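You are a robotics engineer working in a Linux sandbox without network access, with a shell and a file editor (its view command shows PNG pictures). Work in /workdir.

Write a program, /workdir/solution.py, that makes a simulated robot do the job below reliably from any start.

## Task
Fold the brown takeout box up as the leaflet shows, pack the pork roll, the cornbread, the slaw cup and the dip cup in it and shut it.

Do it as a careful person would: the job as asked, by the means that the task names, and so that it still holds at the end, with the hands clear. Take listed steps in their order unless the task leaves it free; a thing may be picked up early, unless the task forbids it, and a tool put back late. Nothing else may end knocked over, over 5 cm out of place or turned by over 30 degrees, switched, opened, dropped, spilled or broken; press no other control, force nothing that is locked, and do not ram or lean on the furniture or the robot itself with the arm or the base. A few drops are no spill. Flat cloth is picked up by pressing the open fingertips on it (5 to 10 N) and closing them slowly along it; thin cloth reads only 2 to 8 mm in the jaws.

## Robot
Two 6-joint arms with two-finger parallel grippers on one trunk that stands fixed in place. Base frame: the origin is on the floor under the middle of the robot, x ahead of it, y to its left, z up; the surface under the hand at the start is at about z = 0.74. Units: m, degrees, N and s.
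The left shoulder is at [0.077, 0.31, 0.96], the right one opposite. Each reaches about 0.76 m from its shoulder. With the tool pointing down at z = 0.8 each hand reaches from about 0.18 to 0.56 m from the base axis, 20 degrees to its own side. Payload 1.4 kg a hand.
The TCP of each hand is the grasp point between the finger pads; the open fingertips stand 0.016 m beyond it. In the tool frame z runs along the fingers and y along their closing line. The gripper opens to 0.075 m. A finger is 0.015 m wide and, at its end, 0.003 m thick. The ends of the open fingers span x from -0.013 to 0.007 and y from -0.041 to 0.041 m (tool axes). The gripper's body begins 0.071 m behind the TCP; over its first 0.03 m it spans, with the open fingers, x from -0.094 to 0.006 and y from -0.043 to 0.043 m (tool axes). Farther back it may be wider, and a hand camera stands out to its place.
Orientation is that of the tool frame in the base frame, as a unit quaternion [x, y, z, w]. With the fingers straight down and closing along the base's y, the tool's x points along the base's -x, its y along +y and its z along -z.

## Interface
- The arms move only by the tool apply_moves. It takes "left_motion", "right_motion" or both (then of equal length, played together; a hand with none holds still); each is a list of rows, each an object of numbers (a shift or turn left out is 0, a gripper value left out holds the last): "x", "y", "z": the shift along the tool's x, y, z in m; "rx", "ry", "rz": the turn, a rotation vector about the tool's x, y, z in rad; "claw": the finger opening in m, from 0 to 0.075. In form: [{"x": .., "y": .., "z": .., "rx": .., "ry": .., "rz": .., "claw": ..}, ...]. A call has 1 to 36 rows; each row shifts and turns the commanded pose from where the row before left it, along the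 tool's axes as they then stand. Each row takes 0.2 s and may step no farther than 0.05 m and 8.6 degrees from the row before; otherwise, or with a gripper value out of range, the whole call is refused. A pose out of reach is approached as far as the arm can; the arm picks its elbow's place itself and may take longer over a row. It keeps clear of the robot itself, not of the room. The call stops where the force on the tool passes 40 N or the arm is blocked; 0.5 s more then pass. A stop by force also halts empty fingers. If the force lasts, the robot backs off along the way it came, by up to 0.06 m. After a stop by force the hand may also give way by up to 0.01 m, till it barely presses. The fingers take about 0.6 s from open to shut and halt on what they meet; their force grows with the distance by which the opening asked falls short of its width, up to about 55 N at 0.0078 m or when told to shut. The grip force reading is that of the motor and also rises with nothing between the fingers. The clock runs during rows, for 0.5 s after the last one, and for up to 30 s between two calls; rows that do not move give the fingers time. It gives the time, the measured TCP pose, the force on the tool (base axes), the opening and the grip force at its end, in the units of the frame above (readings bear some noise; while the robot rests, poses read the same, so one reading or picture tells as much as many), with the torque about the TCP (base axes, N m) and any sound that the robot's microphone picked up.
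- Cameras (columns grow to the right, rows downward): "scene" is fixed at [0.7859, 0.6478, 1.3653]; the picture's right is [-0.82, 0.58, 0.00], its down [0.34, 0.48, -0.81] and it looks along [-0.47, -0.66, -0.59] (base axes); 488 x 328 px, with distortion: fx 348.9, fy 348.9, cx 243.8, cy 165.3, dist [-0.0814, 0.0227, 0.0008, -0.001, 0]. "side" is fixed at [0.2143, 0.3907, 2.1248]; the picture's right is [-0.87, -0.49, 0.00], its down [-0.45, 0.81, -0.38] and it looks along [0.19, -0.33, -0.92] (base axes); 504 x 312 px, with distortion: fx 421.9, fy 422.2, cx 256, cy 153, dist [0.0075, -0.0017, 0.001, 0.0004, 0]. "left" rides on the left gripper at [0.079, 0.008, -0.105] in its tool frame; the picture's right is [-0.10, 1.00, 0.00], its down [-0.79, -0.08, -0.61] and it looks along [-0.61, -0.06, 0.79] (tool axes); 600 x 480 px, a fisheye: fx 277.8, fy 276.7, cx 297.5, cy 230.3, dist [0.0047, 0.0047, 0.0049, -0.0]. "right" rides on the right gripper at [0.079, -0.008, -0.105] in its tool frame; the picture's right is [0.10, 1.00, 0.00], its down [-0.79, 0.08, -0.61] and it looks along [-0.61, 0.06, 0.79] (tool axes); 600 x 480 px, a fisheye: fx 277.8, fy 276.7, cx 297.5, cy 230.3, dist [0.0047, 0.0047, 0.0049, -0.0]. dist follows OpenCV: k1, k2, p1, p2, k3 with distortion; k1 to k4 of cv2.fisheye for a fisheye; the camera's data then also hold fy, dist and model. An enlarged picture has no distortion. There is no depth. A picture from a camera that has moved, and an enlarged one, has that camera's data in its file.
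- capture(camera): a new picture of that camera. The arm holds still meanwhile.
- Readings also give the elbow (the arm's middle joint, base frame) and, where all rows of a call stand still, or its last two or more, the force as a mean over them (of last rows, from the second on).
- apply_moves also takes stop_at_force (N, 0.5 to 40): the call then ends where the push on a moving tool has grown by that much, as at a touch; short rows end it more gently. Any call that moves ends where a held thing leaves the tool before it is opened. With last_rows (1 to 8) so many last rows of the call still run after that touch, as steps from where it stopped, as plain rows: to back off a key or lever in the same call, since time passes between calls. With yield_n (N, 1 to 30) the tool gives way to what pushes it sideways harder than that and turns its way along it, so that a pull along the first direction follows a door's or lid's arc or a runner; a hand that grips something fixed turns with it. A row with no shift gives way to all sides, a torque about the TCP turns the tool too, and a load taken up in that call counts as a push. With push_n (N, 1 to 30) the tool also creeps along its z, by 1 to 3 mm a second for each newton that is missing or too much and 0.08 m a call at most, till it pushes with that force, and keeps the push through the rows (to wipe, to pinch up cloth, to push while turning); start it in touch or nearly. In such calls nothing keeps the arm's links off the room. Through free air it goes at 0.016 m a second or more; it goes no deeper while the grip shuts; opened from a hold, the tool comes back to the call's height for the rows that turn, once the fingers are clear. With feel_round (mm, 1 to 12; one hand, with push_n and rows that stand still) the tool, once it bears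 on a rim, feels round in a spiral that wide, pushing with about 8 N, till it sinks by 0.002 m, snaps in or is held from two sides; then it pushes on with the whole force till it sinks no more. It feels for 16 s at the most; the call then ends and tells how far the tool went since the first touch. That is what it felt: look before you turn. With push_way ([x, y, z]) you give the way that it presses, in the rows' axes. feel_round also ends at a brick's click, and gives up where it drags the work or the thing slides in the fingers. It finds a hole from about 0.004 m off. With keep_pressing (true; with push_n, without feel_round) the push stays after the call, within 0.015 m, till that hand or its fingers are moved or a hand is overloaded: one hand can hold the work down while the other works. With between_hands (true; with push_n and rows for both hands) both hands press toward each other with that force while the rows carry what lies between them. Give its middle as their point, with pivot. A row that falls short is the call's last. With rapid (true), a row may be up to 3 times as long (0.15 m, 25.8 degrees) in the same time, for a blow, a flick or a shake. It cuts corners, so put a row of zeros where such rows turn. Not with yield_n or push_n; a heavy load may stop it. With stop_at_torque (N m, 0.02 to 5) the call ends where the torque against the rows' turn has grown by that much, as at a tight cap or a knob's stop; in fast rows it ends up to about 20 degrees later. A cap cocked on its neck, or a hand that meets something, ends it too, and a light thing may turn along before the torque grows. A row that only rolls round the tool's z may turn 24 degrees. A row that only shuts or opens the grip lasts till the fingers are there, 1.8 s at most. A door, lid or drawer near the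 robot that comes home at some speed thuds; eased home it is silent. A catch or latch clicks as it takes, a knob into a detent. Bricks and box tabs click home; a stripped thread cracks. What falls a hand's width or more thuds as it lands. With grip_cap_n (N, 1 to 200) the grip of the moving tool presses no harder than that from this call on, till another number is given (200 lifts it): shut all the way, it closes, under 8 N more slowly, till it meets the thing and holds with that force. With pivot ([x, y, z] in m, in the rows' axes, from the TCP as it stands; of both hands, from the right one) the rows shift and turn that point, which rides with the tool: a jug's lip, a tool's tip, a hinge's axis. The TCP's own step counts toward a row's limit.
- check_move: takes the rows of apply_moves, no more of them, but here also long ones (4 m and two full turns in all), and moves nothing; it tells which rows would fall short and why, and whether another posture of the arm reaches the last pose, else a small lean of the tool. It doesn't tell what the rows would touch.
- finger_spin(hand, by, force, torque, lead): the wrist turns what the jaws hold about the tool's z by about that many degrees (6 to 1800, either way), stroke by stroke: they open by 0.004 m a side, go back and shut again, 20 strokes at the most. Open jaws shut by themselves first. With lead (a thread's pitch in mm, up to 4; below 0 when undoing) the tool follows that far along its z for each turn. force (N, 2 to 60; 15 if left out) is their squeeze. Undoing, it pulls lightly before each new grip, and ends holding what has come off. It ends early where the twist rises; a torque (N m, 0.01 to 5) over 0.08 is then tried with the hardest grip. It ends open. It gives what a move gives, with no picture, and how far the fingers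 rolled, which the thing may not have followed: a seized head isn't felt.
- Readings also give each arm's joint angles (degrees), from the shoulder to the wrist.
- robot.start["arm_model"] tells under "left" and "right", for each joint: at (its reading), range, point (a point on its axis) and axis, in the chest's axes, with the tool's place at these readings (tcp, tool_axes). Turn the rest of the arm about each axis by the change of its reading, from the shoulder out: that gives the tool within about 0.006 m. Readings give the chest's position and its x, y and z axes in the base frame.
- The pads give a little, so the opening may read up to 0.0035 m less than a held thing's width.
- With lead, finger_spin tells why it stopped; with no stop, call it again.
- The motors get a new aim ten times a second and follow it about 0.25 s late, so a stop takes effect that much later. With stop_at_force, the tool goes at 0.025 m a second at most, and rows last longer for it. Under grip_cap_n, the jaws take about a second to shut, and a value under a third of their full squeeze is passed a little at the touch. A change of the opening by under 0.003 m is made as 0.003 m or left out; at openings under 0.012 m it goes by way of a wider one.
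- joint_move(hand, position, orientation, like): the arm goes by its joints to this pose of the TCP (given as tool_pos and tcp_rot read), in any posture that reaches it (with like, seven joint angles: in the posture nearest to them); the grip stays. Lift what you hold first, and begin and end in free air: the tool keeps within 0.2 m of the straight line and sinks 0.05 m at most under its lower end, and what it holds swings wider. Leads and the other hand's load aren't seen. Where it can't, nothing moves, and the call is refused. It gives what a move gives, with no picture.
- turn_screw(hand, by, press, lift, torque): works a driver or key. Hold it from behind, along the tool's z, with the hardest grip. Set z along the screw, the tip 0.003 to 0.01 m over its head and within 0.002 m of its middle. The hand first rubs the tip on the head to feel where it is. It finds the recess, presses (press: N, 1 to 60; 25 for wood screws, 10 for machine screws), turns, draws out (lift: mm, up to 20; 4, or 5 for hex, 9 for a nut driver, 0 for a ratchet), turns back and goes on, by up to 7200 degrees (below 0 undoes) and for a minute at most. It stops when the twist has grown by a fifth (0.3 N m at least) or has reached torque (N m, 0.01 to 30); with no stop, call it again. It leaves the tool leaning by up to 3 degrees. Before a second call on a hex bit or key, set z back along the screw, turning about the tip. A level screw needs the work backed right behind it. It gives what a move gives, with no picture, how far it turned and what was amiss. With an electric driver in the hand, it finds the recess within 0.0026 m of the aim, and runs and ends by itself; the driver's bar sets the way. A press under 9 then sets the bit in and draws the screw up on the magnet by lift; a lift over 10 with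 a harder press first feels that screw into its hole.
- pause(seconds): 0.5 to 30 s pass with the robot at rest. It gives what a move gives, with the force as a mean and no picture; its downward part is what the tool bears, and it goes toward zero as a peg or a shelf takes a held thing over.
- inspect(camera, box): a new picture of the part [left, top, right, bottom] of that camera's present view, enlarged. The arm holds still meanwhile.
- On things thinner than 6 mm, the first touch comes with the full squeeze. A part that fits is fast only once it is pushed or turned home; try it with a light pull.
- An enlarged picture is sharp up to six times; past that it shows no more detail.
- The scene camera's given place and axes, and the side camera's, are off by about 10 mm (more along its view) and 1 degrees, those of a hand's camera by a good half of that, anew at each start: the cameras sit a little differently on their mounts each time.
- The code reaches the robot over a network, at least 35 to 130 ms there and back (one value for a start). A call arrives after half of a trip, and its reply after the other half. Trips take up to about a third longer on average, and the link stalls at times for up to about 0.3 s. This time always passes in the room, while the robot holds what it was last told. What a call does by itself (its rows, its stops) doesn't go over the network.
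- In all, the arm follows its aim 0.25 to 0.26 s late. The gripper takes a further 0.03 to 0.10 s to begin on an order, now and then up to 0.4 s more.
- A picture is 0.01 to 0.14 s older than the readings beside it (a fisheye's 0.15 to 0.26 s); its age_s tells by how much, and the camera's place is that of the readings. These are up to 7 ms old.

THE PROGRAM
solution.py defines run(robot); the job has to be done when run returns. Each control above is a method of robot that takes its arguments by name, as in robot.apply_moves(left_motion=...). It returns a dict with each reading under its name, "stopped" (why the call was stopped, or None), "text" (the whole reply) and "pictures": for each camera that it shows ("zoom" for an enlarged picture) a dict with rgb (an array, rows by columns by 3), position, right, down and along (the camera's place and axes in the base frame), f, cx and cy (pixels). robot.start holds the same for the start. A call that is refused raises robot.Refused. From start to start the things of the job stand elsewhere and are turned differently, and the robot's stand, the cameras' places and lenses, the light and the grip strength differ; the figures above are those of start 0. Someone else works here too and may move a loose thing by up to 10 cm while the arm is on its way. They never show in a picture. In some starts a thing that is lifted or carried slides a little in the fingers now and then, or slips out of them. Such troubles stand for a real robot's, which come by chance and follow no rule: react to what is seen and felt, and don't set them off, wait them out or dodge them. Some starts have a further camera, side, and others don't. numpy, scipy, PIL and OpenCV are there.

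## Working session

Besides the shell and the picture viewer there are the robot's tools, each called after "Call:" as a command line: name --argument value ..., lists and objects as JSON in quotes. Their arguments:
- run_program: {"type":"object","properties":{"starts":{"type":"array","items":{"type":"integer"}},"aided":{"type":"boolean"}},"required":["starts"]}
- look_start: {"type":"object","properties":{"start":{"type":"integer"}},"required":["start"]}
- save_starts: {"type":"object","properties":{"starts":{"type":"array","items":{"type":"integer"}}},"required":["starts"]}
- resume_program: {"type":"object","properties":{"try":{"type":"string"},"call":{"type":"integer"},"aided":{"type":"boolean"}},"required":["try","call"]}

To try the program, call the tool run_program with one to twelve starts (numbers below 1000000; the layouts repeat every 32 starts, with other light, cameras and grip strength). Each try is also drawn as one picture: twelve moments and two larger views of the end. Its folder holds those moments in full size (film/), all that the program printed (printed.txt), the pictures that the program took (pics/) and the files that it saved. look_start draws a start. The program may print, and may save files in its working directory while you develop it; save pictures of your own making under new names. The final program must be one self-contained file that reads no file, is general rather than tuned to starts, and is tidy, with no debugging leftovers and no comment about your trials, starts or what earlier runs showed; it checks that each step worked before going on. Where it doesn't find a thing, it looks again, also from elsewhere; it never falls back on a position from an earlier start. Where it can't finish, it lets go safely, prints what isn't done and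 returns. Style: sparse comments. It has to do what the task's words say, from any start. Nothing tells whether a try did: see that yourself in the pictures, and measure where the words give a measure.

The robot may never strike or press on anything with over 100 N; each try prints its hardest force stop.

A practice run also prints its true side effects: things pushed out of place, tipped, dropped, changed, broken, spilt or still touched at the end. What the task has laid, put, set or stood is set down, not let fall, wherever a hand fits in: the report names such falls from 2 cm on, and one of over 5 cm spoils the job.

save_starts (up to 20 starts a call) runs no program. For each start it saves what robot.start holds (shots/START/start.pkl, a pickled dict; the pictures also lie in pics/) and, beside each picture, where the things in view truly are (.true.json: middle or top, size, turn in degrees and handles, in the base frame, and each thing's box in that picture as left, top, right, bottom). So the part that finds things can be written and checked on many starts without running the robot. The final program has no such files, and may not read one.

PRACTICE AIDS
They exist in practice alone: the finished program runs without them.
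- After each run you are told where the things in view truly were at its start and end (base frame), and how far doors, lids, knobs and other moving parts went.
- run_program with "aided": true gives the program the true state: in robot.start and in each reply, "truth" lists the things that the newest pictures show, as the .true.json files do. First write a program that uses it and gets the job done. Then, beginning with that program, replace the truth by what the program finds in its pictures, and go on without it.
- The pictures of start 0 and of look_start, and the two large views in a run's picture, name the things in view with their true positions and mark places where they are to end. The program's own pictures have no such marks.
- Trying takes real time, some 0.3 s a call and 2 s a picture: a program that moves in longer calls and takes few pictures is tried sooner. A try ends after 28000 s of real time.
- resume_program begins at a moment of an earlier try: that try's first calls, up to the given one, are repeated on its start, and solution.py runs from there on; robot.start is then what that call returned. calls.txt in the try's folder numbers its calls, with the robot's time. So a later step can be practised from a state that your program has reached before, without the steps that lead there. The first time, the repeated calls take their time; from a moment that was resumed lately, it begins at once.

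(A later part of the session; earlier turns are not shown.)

```bash
cd /workdir && cat src/h_job.py
```

```text
LID_STEPS = TUCKS + ('back',)
STAGES = WALLS + EARS, ('inner',), ('top',), ('pack',), LID_STEPS, ('shut',)
GOOD, TRIES, TROUBLES = 0.55, 6, 16


def alike(a, b):
    return (norm(a[..., :2] - b[:2]) < 0.035) & (np.abs(wrap(a[..., 2] - b[2])) < 10)


class Job(Hands):
    def __init__(self, robot):
        super().__init__(robot)
        self.tries, self.shunned = dict.fromkeys(STEPS, 0), {step: [] for step in STEPS}
        self.peak, self.least = dict.fromkeys(WALLS + EARS, 0), {step: rule.nip for step, rule in STEPS.items()}
        self.stage, self.troubles = 0, 0

    def done(self, step):
        angles = self.box.angles
        if step == 'pack':
            return not self.foods
        if step == 'shut':
            return angles['back'] > 80 and angles['back'] + angles['lid'] > 172
        if step == 'top':
            return self.locked and (self.clicks >= 2 or self.tries[step] >= 3)
        if step in self.peak:
            self.peak[step] = max(self.peak[step], angles[step]) * (angles[step] > 65)
        return self.peak.get(step, angles[HINGE.get(step, step)]) >= STEPS[step].enough - 1.5 * max(0, self.tries[step] - 1)

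    def flat(self, step, box):
        """Whether the step's panel lies too low for a finger to get under it."""
        return STEPS[step].nip > 0 and slope(box, step) < self.least[step]

    def left(self):
        now = [step for stage in STAGES[self.stage:self.stage + 1] for step in stage if not self.done(step)]
        return now + [step for stage in STAGES[self.stage + 1:] for step in stage]

    def merit(self, step, box, but=()):
        """How well the hands could do the step with the box there."""
        if step == 'pack':
            return 1.5 - site(step, box, box.pose[None], self.leaflet, self.table, [])[0][0]
        if step == 'shut':
            return plan_shut(self.arms, box, self.things(but, box)).merit
        nipping = 1
        if self.flat(step, box):
            nipping, box = plan_bite(self.arms, box, step, self.things(but, box)).merit + 0.15, box.bent({step: self.least[step] + 4})
        return nipping if nipping < 0.3 else min(nipping, max([plan.merit for plan in self.pair_plans(box, step, but)[0]], default=-1))

    def in_the_way(self, slabs, room=ROOMY):
        return [name for name, food in self.foods.items() if slab_gap(*food.balls(), slabs) < room]

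    def sweeps_over(self, step, box, goal):
        return claim(step, goal) + [slab for share in (0.2, 0.4, 0.6, 0.8) for slab in between(box, goal, share).shape() if norm(goal.c - box.c) > 0.01]

    def suits(self, step, least):
        """Whether the step can be done with the box where it is."""
        gap = site(step, self.box, self.box.pose[None], self.leaflet, self.table, [])[1][0]
        shunned = any(alike(self.box.pose, pose) for pose in self.shunned[step])
        return gap > 0 and not shunned and not self.in_the_way(claim(step, self.box), 0.012) and self.merit(step, self.box) > least

    def choose(self, steps, barred):
        """Where the box should stand for the first step, and all the room that it will need till it is packed."""
        step, best = steps[0], (-np.inf, 0)
        poses, boxes, costs = itinerary(steps, self.box, self.leaflet, self.table, list(self.foods.values()))
        cost = costs[0] + 3 * np.sum([alike(poses, pose) for pose in barred], 0)
        for count in range(14):
            k = np.argmin(cost)
            goal = self.box.moved(poses[k])
            best = max(best, (self.merit(step, goal, self.in_the_way(self.sweeps_over(step, self.box, goal))), k))
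            log('  try', step, poses[k] * [1000, 1000, 1], 'cost %.2f merit %.2f' % (cost[k], best[0]))  #D
            if best[0] > (GOOD + 0.05 if count < 7 else 0.35):
                break
            cost[alike(poses, poses[k])] += 2
        chosen = k = best[1] * (best[0] > 0.2)
        last, claimed = self.box, []
        for step, box, cost in list(zip(steps, boxes, costs))[:steps.index('pack') + 1 if 'pack' in steps else 1]:
            k = np.argmin(cost) if claimed and cost[k] > cost.min() + MOVE else k
            claimed.append(self.sweeps_over(step, box.moved(last.pose), box.moved(poses[k])))
            last = box.moved(poses[k])
        return self.box.moved(poses[chosen]), claimed

    def shelf(self, name, claimed, sift=None, but=()):
        """The merit of moving a food to free places within easy reach, and these: if possible, ones that the box won't need later either."""
        best, food = (-np.inf, []), self.foods[name]
        for count in sorted({len(claimed), len(claimed) // 2 + 1, 1}, reverse=True):
            goals = shelves(food, self.box.shape() + sum(claimed[:count], []), self.things([name]), self.table, self.box.c if sift else food.c)
            goals = sift(goals) if sift else goals
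            merit = plan_carry(self.arms, food, goals, self.box, self.things([name, *but])).merit
            log('  shelf', name, but, count, len(goals), '%.2f' % merit)  #D
            if merit > best[0] + 0.1:
                best = merit, goals
            if merit > GOOD:
                break
        return best

    def shelve(self, name, claimed, least, sift=None):
        """Moves a food out of the way, and first a neighbour that keeps the hand from it; tells whether that could be done."""
        (merit, goals), food = self.shelf(name, claimed, sift), self.foods[name]
        for other in [other for other, near in self.foods.items() if other != name and norm(near.c - food.c) < 0.2]:
            if merit < GOOD and self.shelf(name, claimed, sift, [other])[0] > merit + 0.15:
                ease, places = self.shelf(other, [claimed[0] + [(food.c, food.R, food.size / 2 + 0.14)]] + claimed[1:])
                if ease > max(0.2, merit):
                    self.carry(other, places)
                    merit, goals = self.shelf(name, claimed, sift)
        if merit > least:
            self.carry(name, goals)
        return merit > least

    def move_box(self, goal):
        """Takes the box to the goal, or as far toward it as one hand can; tells whether a hand could."""
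        things, turning = self.things(self.packed), abs(wrap(goal.yaw - self.box.yaw)) > 3
        for least, share in ((0.45, 1), (0.45, 0.6), (0.3, 1), (0.3, 0.6), (0.2, 0.35)):
            stop = between(self.box, goal, share)
            merit, arm, how = plan_haul(self.arms, [between(self.box, stop, k / 4) for k in range(5)], handles(self.box), things)
            log(' haul %.2f' % merit, arm and arm.name, share, self.box.pose * [1000, 1000, 1], goal.pose * [1000, 1000, 1])  #D
            if merit > least:
                self.haul(how)
                self.look(spread=0.03)
                return True
            if not self.locked and norm(stop.c - self.box.c) > 0.01 and not (turning and share == 1):
                stop.set(*(stop.c + capped((stop.c - self.box.c) * 0.35, 0.045))[:2], self.box.yaw)
                merit, arm, how = plan_drag(self.arms, self.box, stop, self.table, things)
                log(' drag %.2f' % merit, arm and arm.name)  #D
                if merit > least:
                    self.drag(arm, *how, stop)
                    self.look(spread=0.04)
                    return True
        return False

    def arrange(self, step):
        """Clears foods away and moves the box till the step can be done."""
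        barred = list(self.shunned[step])
        for least in (GOOD, GOOD, GOOD, 0.45, 0.45, 0.35, 0.35, 0.3, 0.25):
            if self.suits(step, least):
                return
            goal, claimed = self.choose(self.left(), barred)
            there = norm(goal.c - self.box.c) < 0.012 and abs(wrap(goal.yaw - self.box.yaw)) < 3
            cleared = all(self.shelve(name, claimed, least - 0.45) for name in list(self.foods) if name in self.in_the_way(claimed[0]))
            if cleared and there:
                return
            if not (cleared and self.move_box(goal)):
                barred.append(goal.pose)

    def places(self, name):
        """Where the food goes in the box: the pork roll along the back, the rest in a row before it."""
        taken = {other: x for other, (x, *_) in self.packed.items()}
        if name == 'pork roll':
            spots = [(0, 0.053)]
        elif name == 'dip cup':
            spots = [((taken['cornbread'] + taken['slaw cup']) / 2, -0.026)]
        else:
            spots = [(x, -0.026) for x in (-0.057, 0.057) if x * taken.get('cornbread', 0) <= 0]
        return [Food(name, *self.box.w(x, y, 0)[:2], self.box.yaw, TABLE + CARD) for x, y in spots]

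    def bring_near(self, name):
        """Moves a food that is hard to pack from where it lies to a better place."""
        def ease(food):
            return plan_carry(self.arms, food, self.places(name), self.box, self.things([name])).merit

        def easiest(goals):
            eases = [ease(goal) for goal in goals]
            return [goal for goal, value in zip(goals, eases) if value > max(now + 0.15, max(eases) - 0.1)]

        now = ease(self.foods[name])
        log('  ease', name, '%.2f' % now)  #D
        if now < GOOD:
            self.shelve(name, [[]], now - 0.1, easiest)

    def pack(self):
        for name in [name for name in Food.KINDS if name in self.foods]:
            self.bring_near(name)
            arm = self.carry(name, self.places(name))
            self.find_packed(name, [arm])

    def find_packed(self, name, hands=None):
        """Looks for the food in the box; tells whether it is there."""
        near = self.foods[name].c if hands else self.box.c
        found = self.spot(name, self.shots(self.box.w(PANELS['base'][3]), hands), near, 0.1, TABLE + CARD)
        if found and (np.abs(self.box.b(found.c)[:2]) < 0.075).all():
            self.packed[name] = *self.box.b(found.c)[:2], found.yaw - self.box.yaw
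            del self.foods[name]
            log('   packed', name, vec(*self.packed[name]) * [1000, 1000, 1])  #D
        elif hands:
            raise Failed(f'the {name} is not to be seen in the box')
        return name in self.packed

    def do(self, step):
        self.arrange(step)
        self.tries[step] += 1
        if self.flat(step, self.box):
            self.lift(step, self.least[step])
        self.least[step] = min(14, self.least[step] + 5)
        {'top': self.lock_front, 'pack': self.pack, 'back': self.lift_lid, 'shut': self.shut}.get(step, lambda: self.fold(step))()

    def free_hands(self):
        """Takes the load off both hands and draws them back from whatever they touch."""
        arms = sorted(self.arms, key=lambda a: -a.pos[2])
        for arm in arms:
            arm.bias, arm.burden = np.zeros(6), ZERO
            arm.resync()
        for arm in arms:
            if arm.pos[2] < TABLE + 0.06 or room(arm, arm.q, self.box, self.things(), (), arm.width) < 0.025:
                try:
                    withdraw(arm, min(WIDE, arm.width + 0.02) if arm.width > 0.0015 else None, 4)
                except Failed:
                    continue

    def recover(self, step):
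        """Finds out how the box and the foods stand after some trouble."""
        self.free_hands()
        if step in CHAIN:
            self.see_front(0.04)
        else:
            self.look(lineage(step)[::-1] if step in EARS else {'shut': ['back', 'lid'], 'pack': []}.get(step, [step]), 0.04)
        shots = self.foods and self.shots(np.concatenate([food.c + hor(vec(0, 90, 180, 270)) * 0.1 for food in self.foods.values()]))
        for name, food in list(self.foods.items()):
            found = self.spot(name, shots, food.c, 0.015)
            if found:
                self.foods[name] = found if norm(found.c - food.c) > 0.008 else food
            elif not (self.locked and self.find_packed(name)):
                self.find_foods([name], food.c, 0.16)

    def attempt(self, step):
        self.focus = vec(0, 0.2 if step in LID_STEPS else 0, 0.02)
        if self.tries[step] >= 2:
            self.shunned[step].append(self.box.pose)
        action = self.do
        while self.troubles < TROUBLES and (self.tries[step] < TRIES or action != self.do):
            try:
                return action(step)
            except (Failed, self.robot.Refused, ValueError) as reason:
                print(f'Trouble at the step "{step}": {reason}')
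                isinstance(reason, Failed) or log(traceback.format_exc())  #D
                self.troubles += 1
                action = self.recover
        raise Failed(f'the step "{step}" does not succeed')

    def work(self):
        while self.stage < len(STAGES):
            step = next((step for step in STAGES[self.stage] if not self.done(step)), None)
            if step:
                checkpoint(self, step)  #D
                self.attempt(step)
            else:
                self.stage += 1


def run(robot):
    job = Job(robot)
    try:
        job.survey()
        job.work()
    except (Failed, robot.Refused) as reason:
        print(f'Stopped: {reason}. Not done: {", ".join(job.left())}.')
        job.free_hands()
```

```bash
cd /workdir && cat src/d_arm.py src/f_cell.py
```

```text
# Joint offsets, the shoulder's shift and turn, the camera's shift and turn, the fingertip's shift, and the joints' sag.
CAL_SIGMA = np.r_[1, 1.5, 2, 4, 3, 3, [0.012] * 3, [0.008] * 3, 0.008, 0.008, 0.012, [0.02] * 3, 0.002, 0.001, 0.002, 1.5, 1.5, 3, 3]
LAG = 0.085
FRICTION = vec(0.28, 0.62, 0.46, 0.35, 0.35, 0.43)
SHORTFALL = re.compile(r'(left|right) hand out of reach.*?\(row (\d+):.*?short by ([\d.]+) m')
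SOUNDS = re.compile(r'heard: (.*)')


class Arm:
    """Poses are the fingertip's place and the tool's axes: raw as read, cmd as commanded, goal as truly wanted."""

    def __init__(self, robot, name):
        self.robot, self.name, self.other = robot, name, None
        self.cal, self.bias, self.going = np.zeros(len(CAL_SIGMA)), np.zeros(6), np.zeros(6)
        self.shift = self.burden = ZERO
        self.read(robot.start)
        self.cmd = self.goal = self.raw
        self.claw, self.adrift, self.moving, self.watched, self.clicks, self.overloads = WIDE, False, False, None, 0, 0
        p, R = told_pose(robot.start['pictures'][name])
        self.mount = self.raw[1].T @ (p - self.raw[0]), self.raw[1].T @ R

    def read(self, reply):
        if self.name + '_tool_pos' in reply:
            R = Rot.from_quat(reply[self.name + '_tcp_rot']).as_matrix()
            self.raw = np.array(reply[self.name + '_tool_pos']) + R @ TIP, R
            self.width, self.squeeze = reply[self.name + '_gripper_width'], reply[self.name + '_finger_force']
            self.reply = reply

    def offsets(self, q, cal):
        """How far the joints truly stand from their readings."""
        pts, R = links(self.name, q)
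        mass, out = pts[4] - R @ vec(0.04, 0, 0.13), hor(q[..., 0])
        levers = [((mass - p) * way).sum(-1) for p, way in zip(pts, (out, out, out, np.cross(UP, out)))]
        return cal[:6] + np.stack([0 * levers[0], *levers, 0 * levers[0]], -1) * np.r_[0, cal[21:25], 0] / 0.3

    def mounted(self, points, cal):
        s = shoulder(self.name)
        return (points - s) @ expm(cal[9:12]).T + s + cal[6:9] + self.shift

    def pose(self, q, cal=None):
        cal = self.cal if cal is None else cal
        p, R = fk(self.name, q + self.offsets(q, cal))
        return self.mounted(p + R @ cal[18:21], cal), expm(cal[9:12]) @ R

    def body(self, q, width=0.0, shape=body):
        centres, radii = shape(self.name, q + self.offsets(q, self.cal), width)
        return np.float32(self.mounted(centres, self.cal)), radii

    def solve(self, tip, R):
        """Joint readings that put the fingertip there, and the degrees left to the nearest limit."""
        cal, B, s = self.cal, expm(self.cal[9:12]), shoulder(self.name)
        q, reach = ik(self.name, (tip - cal[6:9] - self.shift - s) @ B + s - B.T @ R @ cal[18:21], B.T @ R)
        q = q - self.offsets(q - cal[:6], cal)
        return q, np.minimum(slack(q), reach * 600)

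    def joints(self, tip, R):
        return self.solve(tip, R)[0]

    def lens(self, cal):
        p, R = self.mount
        return p + R @ cal[12:15] - cal[18:21], R @ expm(cal[15:18])

    def camera(self, q, cal=None):
        cal = self.cal if cal is None else cal
        (p, R), (eye, axes) = self.pose(q, cal), self.lens(cal)
        return p + R @ eye, R @ axes

    def tip_pixel(self, picture, y, cal, back=0.0):
        eye, axes = self.lens(cal)
        return project(picture, (vec(0.0055, y, -back) - eye) @ axes)

    @property
    def q(self):
        return ik(self.name, *self.raw)[0]

    @property
    def pos(self):
        return self.pose(self.q)[0]

    def target(self, tip, R, force=ZERO, torque=ZERO, going=0):
        """What to command so that the soft joints get there and push with this force."""
        q = self.joints(tip, R)
        twist = jacobian(self.name, q).T @ np.r_[force + self.burden, torque]
        return fk(self.name, q + self.bias + going * FRICTION + np.degrees(twist / GAINS))

    def bearable(self, tip, R, force, lag=LAG):
        """The share of this force under which the tool still counts as following."""
        return min(1.0, lag / max(norm(self.target(tip, R, force)[0] - self.target(tip, R)[0]), 1e-6))

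    def targets(self, way):
        q, found = self.joints(*self.goal), []
        for point in way:
            q, before = self.joints(point.tip, point.R), q
            self.going = np.clip(self.going + wrap(q - before) / 0.25, -1, 1)
            found.append(self.target(*point[:4], self.going))
        self.goal = way[-1][:2]
        return [self.cmd] + found

    def path(self, way, **options):
        play({self: way}, **options)

    def go(self, tip, R=None, **options):
        self.path([Point(tip, self.goal[1] if R is None else R)], **options)

    def grip(self, claw, cap):
        self.path([Point(*self.goal, claw=claw, rows=2)], grip_cap_n=cap)

    def check(self, within=0.013):
        if norm(self.pos - self.goal[0]) > within:
            log('   off by', (self.pos - self.goal[0]) * 1000, self.bias, self.going)  #D
            raise Failed(f'something is in the way of the {self.name} hand')

    def settle(self, times=3):
        for k in range(times):
            p, R = self.pose(self.q)
            SETTLE.write(f'{TAP.n} {self.name} {k} {np.round((p - self.goal[0]) * 1000, 1)} {np.round(wrap(self.joints(*self.goal) - self.q), 2).tolist()} {np.round(self.going, 1)} {np.round(self.bias, 2).tolist()}\n')  #D
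            if norm(self.goal[0] - p) < 0.0015 + 0.0006 * k and norm(logm(self.goal[1] @ R.T)) < 0.015 + 0.005 * k:
                break
            error = wrap(self.joints(*self.goal) - self.q)
            back = (error * self.going < 0) & (np.abs(error) > 0.1)
            self.bias = np.clip(self.bias + 0.9 * error * ~back, -2, 2)
            self.going = np.where(back, np.sign(error), self.going)
            self.go(*self.goal)

    def calm(self):
        """Waits till both arms are at rest, since their cameras' pictures come late."""
        for _ in range(4):
            if self.moving or self.other.moving:
                reply = self.robot.pause(seconds=0.5)
                for arm in self, self.other:
                    before = arm.raw
                    arm.read(reply)
                    arm.moving = apart(before, arm.raw) > 0.003

    def take_stock(self):
        self.goal = self.pose(self.q)

    def resync(self):
        """Makes the commanded pose known again after a call that ended early."""
        p, R = self.cmd = self.raw
        try:
            self.read(self.robot.joint_move(hand=self.name, position=list(p - R @ TIP), orientation=list(Rot.from_matrix(R).as_quat()),
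                                            like=list(self.reply[self.name + '_joint angles'])))
            self.adrift = False
        except self.robot.Refused:
            pass
        self.take_stock()


Point = namedtuple('Point', 'tip R force torque claw rows', defaults=(ZERO, ZERO, None, 1))


def blend(a, b, share):
    return a[0] + (b[0] - a[0]) * share, a[1] @ expm(logm(a[1].T @ b[1]) * share)


def row(a, b):
    return np.r_[a[1].T @ (b[0] - a[0] - (b[1] - a[1]) @ TIP), logm(a[1].T @ b[1])]


def apart(a, b):
    return norm(row(a, b) * [1, 1, 1, 0.12, 0.12, 0.12])


def send(poses, claws, options):
    """Commands the poses row by row; tells why that was stopped, if it was, and which hands fell short."""
    arms = list(poses)
    for first in range(0, len(claws[arms[0]]), 36):
        rows = range(first, min(first + 36, len(claws[arms[0]])))
        motions = {arm.name + '_motion': [dict(zip(('x', 'y', 'z', 'rx', 'ry', 'rz'), row(*poses[arm][i:i + 2]).tolist()), **claws[arm][i]) for i in rows]
                   for arm in arms}
        reply = arms[0].robot.apply_moves(**motions, **options)
        short = {name: (first + int(number), float(by)) for name, number, by in SHORTFALL.findall(reply['text'])}
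        last = min([number for number, _ in short.values()] + [rows.stop])
        arms[0].clicks += ''.join(SOUNDS.findall(reply['text'])[:1]).count('click')
        for arm in arms[0], arms[0].other:
            arm.read(reply)
            if reply['stopped']:
                arm.cmd, arm.adrift = arm.raw, True
        for arm in arms:
            a, b = poses[arm][last - 1:last + 1]
            arm.moving, arm.watched = True, None
            if reply['stopped']:
                arm.overloads += 'passed its limit' in reply['stopped']
            elif arm.name in short:
                arm.cmd, arm.adrift = blend(a, b, max(0, 1 - short[arm.name][1] / (norm(b[0] - a[0]) + 1e-6))), True
            else:
                arm.cmd = b
        if reply['stopped'] or short:
            return reply['stopped'] or '', short
    return '', {}


def play(ways, step=0.03, turn=7.5, slips=3, **options):
    """Takes one or both hands through their points at the same moments. It goes on so many times after card has slipped from the fingers,
    or after the second hand has fallen short."""
    arms = list(ways)
    targets = {arm: arm.targets(ways[arm]) for arm in arms}
    poses, claws = {arm: [arm.cmd] for arm in arms}, {arm: [] for arm in arms}
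    for k in range(len(ways[arms[0]])):
        legs = [row(*targets[arm][k:k + 2]) for arm in arms]
        count = int(max(max(norm(leg[:3]) / step + 1, np.degrees(norm(leg[3:])) / turn + 1, ways[arm][k].rows) for leg, arm in zip(legs, arms)))
        for arm in arms:
            claw = ways[arm][k].claw
            arm.claw = arm.claw if claw is None else float(np.clip(claw, 0, WIDE))
            poses[arm] += [blend(*targets[arm][k:k + 2], (i + 1) / count) for i in range(count)]
            claws[arm] += [{} if claw is None else {'claw': arm.claw}] + [{}] * (count - 1)
    stopped, short = send(poses, claws, options)
    if slips and ('left the tool' in stopped or not stopped and short and arms[0].name not in short):
        k = np.argmin([apart(arms[0].pose(arms[0].q), point) for point in ways[arms[0]]])
        play({arm: way[k:] for arm, way in ways.items() if arm.name not in short}, step, turn, slips - 1, **options)
    elif stopped or apart(arms[0].cmd, poses[arms[0]][-1]) > 0.025:
        raise Failed(f'the {arms[0].name} arm was held up ({stopped or "out of reach"})')


def calibrate(arms, box, views, tips, pictures):
    """Fits each arm's errors, and the blank's pose, to the cameras' places over the blank and to the fingertips' pixels."""
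    start, count = box.pose, len(CAL_SIGMA)

    def residuals(x):
        box.set(*(start + x[:3] * [0.02, 0.02, 3]))
        out = [x]
        for i, arm in enumerate(arms):
            cal, tip = x[3 + i * count:3 + (i + 1) * count] * CAL_SIGMA, -arm.mount[0] @ arm.mount[1]
            q, eyes, axes = (np.array(part) for part in zip(*views[arm]))
            p, R = arm.camera(q, cal)
            out += [(p + R @ tip - box.w(eyes + axes @ tip)).ravel() / 0.0008, logm(R @ np.swapaxes(box.R @ axes, 1, 2)).ravel() / 0.004]
            out += [(arm.tip_pixel(pictures[arm.name], y, cal) - uv) / 0.3 for y, *uv in tips[arm]]
        return np.concatenate(out)

    x = least_squares(residuals, np.zeros(3 + count * len(arms)), max_nfev=6).x
    x = least_squares(residuals, x, loss='soft_l1', f_scale=2, max_nfev=10).x
    for i, arm in enumerate(arms):
        arm.cal = x[3 + i * count:3 + (i + 1) * count] * CAL_SIGMA
    return np.median(np.abs(residuals(x)[len(x):]))


# How unsure the places of a fixed camera and of a hand's camera are, in metres and radians.
ROUGH, FINE = ((0.012, 0.02), (0.012, 0.07)), ((0.0005, 0.001), (0.002, 0.006))
REACHES = 0.04, 0.025, 0.015, 0.008, 0.004, 0.002


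class Cell:
    """What is known of the things on the table, and the moves and pictures by which it is learnt."""

    def __init__(self, robot):
        self.robot, self.lenses = robot, robot.start['pictures']
        self.arms = Arm(robot, 'right'), Arm(robot, 'left')
        self.arms[0].other, self.arms[1].other = self.arms[::-1]
        self.gains = {name: balance(picture) for name, picture in self.lenses.items()}
        self.fixed = {name: told_pose(picture) for name, picture in self.lenses.items() if name not in SIDE}
        self.box, self.leaflet, self.table = Box(0.4, 0, 180), None, None
        self.foods, self.packed, self.focus = {}, {}, vec(0, 0.05, 0.02)

    def contents(self, box):
        return [Food(name, *box.w(x, y, 0)[:2], box.yaw + turn, TABLE + CARD) for name, (x, y, turn) in self.packed.items()]

    def things(self, but=(), box=None):
        """The slabs that the arms must keep off; till all is surveyed, they are taken generously."""
        slabs = self.leaflet.slabs() if self.leaflet else []
        if not self.table:
            return [(middle, R, half + 0.025) for middle, R, half in slabs] + [(vec(0.5, 0, TABLE), np.eye(3), vec(1, 1, 0.045))]
        return slabs + [slab for food in [*self.foods.values(), *self.contents(box or self.box)] if food.name not in but for slab in food.slabs()]

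    def balls(self, arm):
        return cloud(arm, arm.q, ik(arm.name, *arm.cmd)[0], arm.claw)

    def way_to(self, arm, tip, R, claw=0.0, other=None):
        arm.shift = ZERO
        way = route(arm, arm.q, arm.joints(tip, R), self.box, self.things(), other or self.balls(arm.other), max(claw, arm.claw))
        return np.r_[[arm.q], way]

    def follow(self, arm, way, claw=0.0):
        if arm.adrift or apart(arm.cmd, arm.raw) > 0.035:
            arm.resync()
        arm.bias, arm.burden = np.zeros(6), ZERO
        arm.take_stock()
        arm.path([Point(*pose, claw=claw) for pose in thin(arm, way)], step=0.048, turn=8.4, grip_cap_n=200)

    def travel(self, arm, tip, R, claw=0.0):
        self.follow(arm, self.way_to(arm, tip, R, claw), claw)

    def reaches(self, arm, q, claw):
        """Takes the arm to these joint angles; tells whether it got there."""
        try:
            self.travel(arm, *arm.pose(q), claw)
        except Failed as reason:
            log('   not reached', reason)  #D
            return False
        return True

    def rest(self, arm, target, others=()):
        other = [np.concatenate(part) for part in zip(bulk(*self.balls(arm.other)), *others)]
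        postures = plan_rest(arm, self.lenses[arm.name], target, self.box, self.things(), [eye for eye, _ in self.fixed.values()], other)
        if not any(self.reaches(arm, q, arm.claw) for q in postures):
            raise Failed(f'the {arm.name} arm can\'t get out of the way')
        arm.watched = target

    def watch(self, arms=None, target=None):
        target = self.box.w(self.focus) if target is None else target
        for arm in arms or sorted(self.arms, key=lambda a: -a.pos[2]):
            if arm.watched is None or norm(arm.watched - target) > 0.1:
                self.rest(arm, target)

    def make_way(self, arm, balls):
        if ball_gap(*self.balls(arm), *balls) < 0.06:
            self.rest(arm, self.box.w(self.focus), [bulk(*balls)])

    def clear_for(self, arm, poses):
        """Gets the other arm out of the way of this one's points."""
        q = np.array([arm.joints(*point[:2]) for point in poses])
        self.make_way(arm.other, cloud(arm, q, [loaded(arm.name, a, point[2]) for a, point in zip(q, poses)], WIDE))

    def shot(self, name, doubts=FINE, zoom=None, picture=None):
        """A new picture; of a fixed camera, the part that shows the given points."""
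        self.arms[0].calm()
        arm = {arm.name: arm for arm in self.arms}.get(name)
        eye, R = arm.camera(arm.q) if arm else self.fixed[name]
        if zoom is not None and not arm:
            uv, size = project(self.lenses[name], (zoom - eye) @ R), np.array(self.lenses[name]['rgb'].shape[1::-1])
            part = np.r_[np.clip(uv.min(0) - 10, 0, size - 60), np.clip(uv.max(0) + 10, 60, size)]
            picture = self.robot.inspect(camera=name, box=part.astype(int).tolist())['pictures']['zoom']
        picture = picture or self.robot.capture(camera=name)['pictures'][name]
        balls = [np.concatenate(part) for part in zip(*(a.body(a.q, a.width, screen) for a in self.arms))]
        return Shot(picture, (eye, R), doubts[bool(arm)], self.gains[name], balls, TRUNK)

    def shots(self, P, hands=None):
        return [self.shot(name, zoom=P) for name in [*self.fixed, *(arm.name for arm in hands or self.arms)]]

    def around(self, margin):
        return np.concatenate([self.box.rim() + way * margin for way in (UP, *hor(vec(0, 90, 180, 270)))])

    def find_things(self):
        """Finds the blank and the leaflet roughly, from other places if need be."""
        shots = [self.shot(name, ROUGH, picture=picture) for name, picture in self.lenses.items()]
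        for y, turn in ((0.42, 20), (0.22, 0), (0.32, 45), (None, None)):
            box = find_blank(shots)
            self.leaflet = find_leaflet(shots) if box else None
            if self.leaflet:
                self.box = box
                return
            for arm in self.arms if y else ():
                self.travel(arm, vec(0.27, y * SIDE[arm.name], 1.0), rz(-turn * SIDE[arm.name]) @ frame(lean(0, 15), hor(180)), WIDE)
            shots = [self.shot(name, ROUGH) for name in self.lenses]
        raise Failed('the blank and its leaflet are not to be seen')

    def fingertips(self, arm, pictures):
        """The pixels of the open fingers' tips on which several pictures agree."""
        tips = []
        for y in vec(-1, 1) * (arm.width / 2 + 0.0013):
            guess, lower = (arm.tip_pixel(pictures[0], y, arm.cal, back) for back in (0, 0.01))
            found = [find_fingertip(picture, self.gains[arm.name], guess, guess - lower) for picture in pictures]
            found = np.reshape([uv for uv in found if uv is not None], (-1, 2))
            log('   tips', arm.name, guess, (found - guess).T)  #D
            found = found[(norm(found - found[:, None]) < 1.5).sum(1) > max(1, len(found) / 2)]
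            tips += [(y, *np.median(found, 0))] if len(found) else []
        return tips

    def calibrate(self):
        """Learns each arm's errors from its camera's views of the blank."""
        views, pictures, tips = ({arm: [] for arm in self.arms} for _ in range(3))
        for count in (8, 4, 4):
            for arm in [arm for arm in self.arms if len(views[arm]) < 6 or not tips[arm]]:
                tour = plan_views(arm, self.lenses[arm.name], self.box, self.things(), count)
                self.make_way(arm.other, cloud(arm, tour, tour, WIDE))
                for q in tour:
                    if not self.reaches(arm, q, WIDE):
                        continue
                    shot = self.shot(arm.name, ROUGH)
                    pictures[arm].append(shot.lens)
                    if refine(self.box, [shot], REACHES, ZERO)[0] >= 45:
                        views[arm].append((arm.q, self.box.b(shot.eye), self.box.R.T @ shot.R))
            if min(map(len, views.values())) >= 4:
                calibrate(self.arms, self.box, views, tips, self.lenses)
                tips = {arm: self.fingertips(arm, pictures[arm]) for arm in self.arms}
                note('views', views={a.name: views[a] for a in views}, tips={a.name: tips[a] for a in tips}, box=self.box.pose)  #D
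                misfit = calibrate(self.arms, self.box, views, tips, self.lenses)
                log('   misfit %.2f' % misfit, [len(v) for v in views.values()], self.box.pose * [1000, 1000, 1], *[a.cal / CAL_SIGMA for a in self.arms])  #D
                if misfit < 2 and all(len(views[arm]) >= 6 and tips[arm] for arm in self.arms):
                    return
        raise Failed('the hands\' cameras have seen too little of the blank')

    def survey(self):
        """Brings the cameras and the arms into one frame and finds all things in it."""
        self.find_things()
        self.calibrate()
        self.watch()
        for name in self.fixed:
            shot = self.shot(name, ROUGH, self.around(0.04))
            count = refine(self.box, [shot], REACHES, ZERO)[0]
            log('   fixed', name, count, (shot.eye - self.fixed[name][0]) * 1000, np.degrees(logm(shot.R @ self.fixed[name][1].T)))  #D
            self.fixed[name] = (shot.eye, shot.R) if count > 50 else None
        self.fixed = {name: pose for name, pose in self.fixed.items() if pose}
        shots = [self.shot(name) for name in [*self.fixed, *SIDE]]
        locate(self.leaflet, shots, (0.03, 0.03, 5), (0.02, 0.012, 0.008), 1000)
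        table = find_table(shots[:len(self.fixed)] or shots, self.box)
        self.find_foods(Food.KINDS, self.box.w(0, -0.36, 0), 0.36)
        table.bear(np.concatenate([self.box.w(PANELS['base'][3]), [self.leaflet.c]] + [food.balls()[0] for food in self.foods.values()]))
        self.table = table

    def spot(self, name, shots, near, spread, floor=TABLE):
        """Looks for one food in the pictures."""
        others = [slab for food in [*self.foods.values(), *self.contents(self.box)] if food.name != name for slab in food.slabs()]
        others += self.leaflet.slabs() + (self.box.shape() if name == 'pork roll' and floor == TABLE else [])
        found = find_food(name, [shot.without(others) for shot in shots], near, spread, self.box.slabs(), floor)
        note('food', name=name, shots=shots, near=near, spread=spread, others=others, floor=floor, found=found, box=self.box, leaflet=self.leaflet)  #D
        found = judge_food(self, name, found, near, spread, floor)  #D
        return found

    def find_foods(self, names, near, spread):
        """Finds the foods on the table round that place, else further off."""
        names = sorted(names, key=lambda name: name == 'pork roll')
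        for shift, wider in ((ZERO, 0), (vec(0, 0.15, 0), 0.1), (vec(0.1, -0.15, 0), 0.2), (vec(-0.1, 0, 0), 0.3)):
            self.watch(target=near + shift)
            shots = self.shots(near + hor(np.arange(0, 360, 45)) * (spread + wider))
            for name in list(names):
                self.foods.pop(name, None)
                found = self.spot(name, shots, near, spread + wider)
                if found:
                    self.foods[name] = found
                    names.remove(name)
            if not names:
                return
        raise Failed(f'the {names[0]} is not to be seen')

    def look(self, turned=(), spread=0.0, hands=None):
        """Fits the box to new pictures: its pose within the spread, and the hinges that may have turned far."""
        if not hands:
            self.watch()
        shots = [shot.without(self.things()) for shot in self.shots(self.around(spread + 0.02), hands)]
        note('look', shots=shots, box=self.box, turned=turned, spread=spread, things=self.things(), still=bool(hands))  #D
        seen = any(fit_box(self.box, shots, turned, within, () if hands else WALLS + ('front', 'inner', 'back', 'lid') + TUCKS) for within in (spread, 0.13))
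        seen = judge(self, seen)  #D
        if not seen:
            raise Failed('the box is not to be made out')

    def glance(self, arm):
        """Checks from close by that the box is where it was, and takes up the arm's small error."""
        shot = self.shot(arm.name).without(self.things())
        note('glance', shots=[shot], box=self.box, things=self.things(), arm=arm.name, tip=arm.pos)  #D
        tip, box = (arm.pos - shot.eye) @ shot.R, self.box.bent({})
        count = refine(box, [shot], (0.008, 0.004, 0.002), ZERO, {name: 2 for name in NAMES if box.angles[name]})[0]
        share, seen = outline_share(box, [shot])
        log('   glance', arm.name, count, '%.2f' % share, seen, (shot.eye + shot.R @ tip - arm.pos) * 1000)  #D
        if seen > 40 and share < 0.3:
            shots = [self.shot(name, zoom=self.around(0.02)).without(self.things()) for name in self.fixed]
            if outline_share(self.box, shots)[0] < 0.6:
                raise Failed('the box has moved')
        if count > 30:
            arm.shift = arm.shift + capped(shot.eye + shot.R @ tip - arm.pos, 0.005)
```

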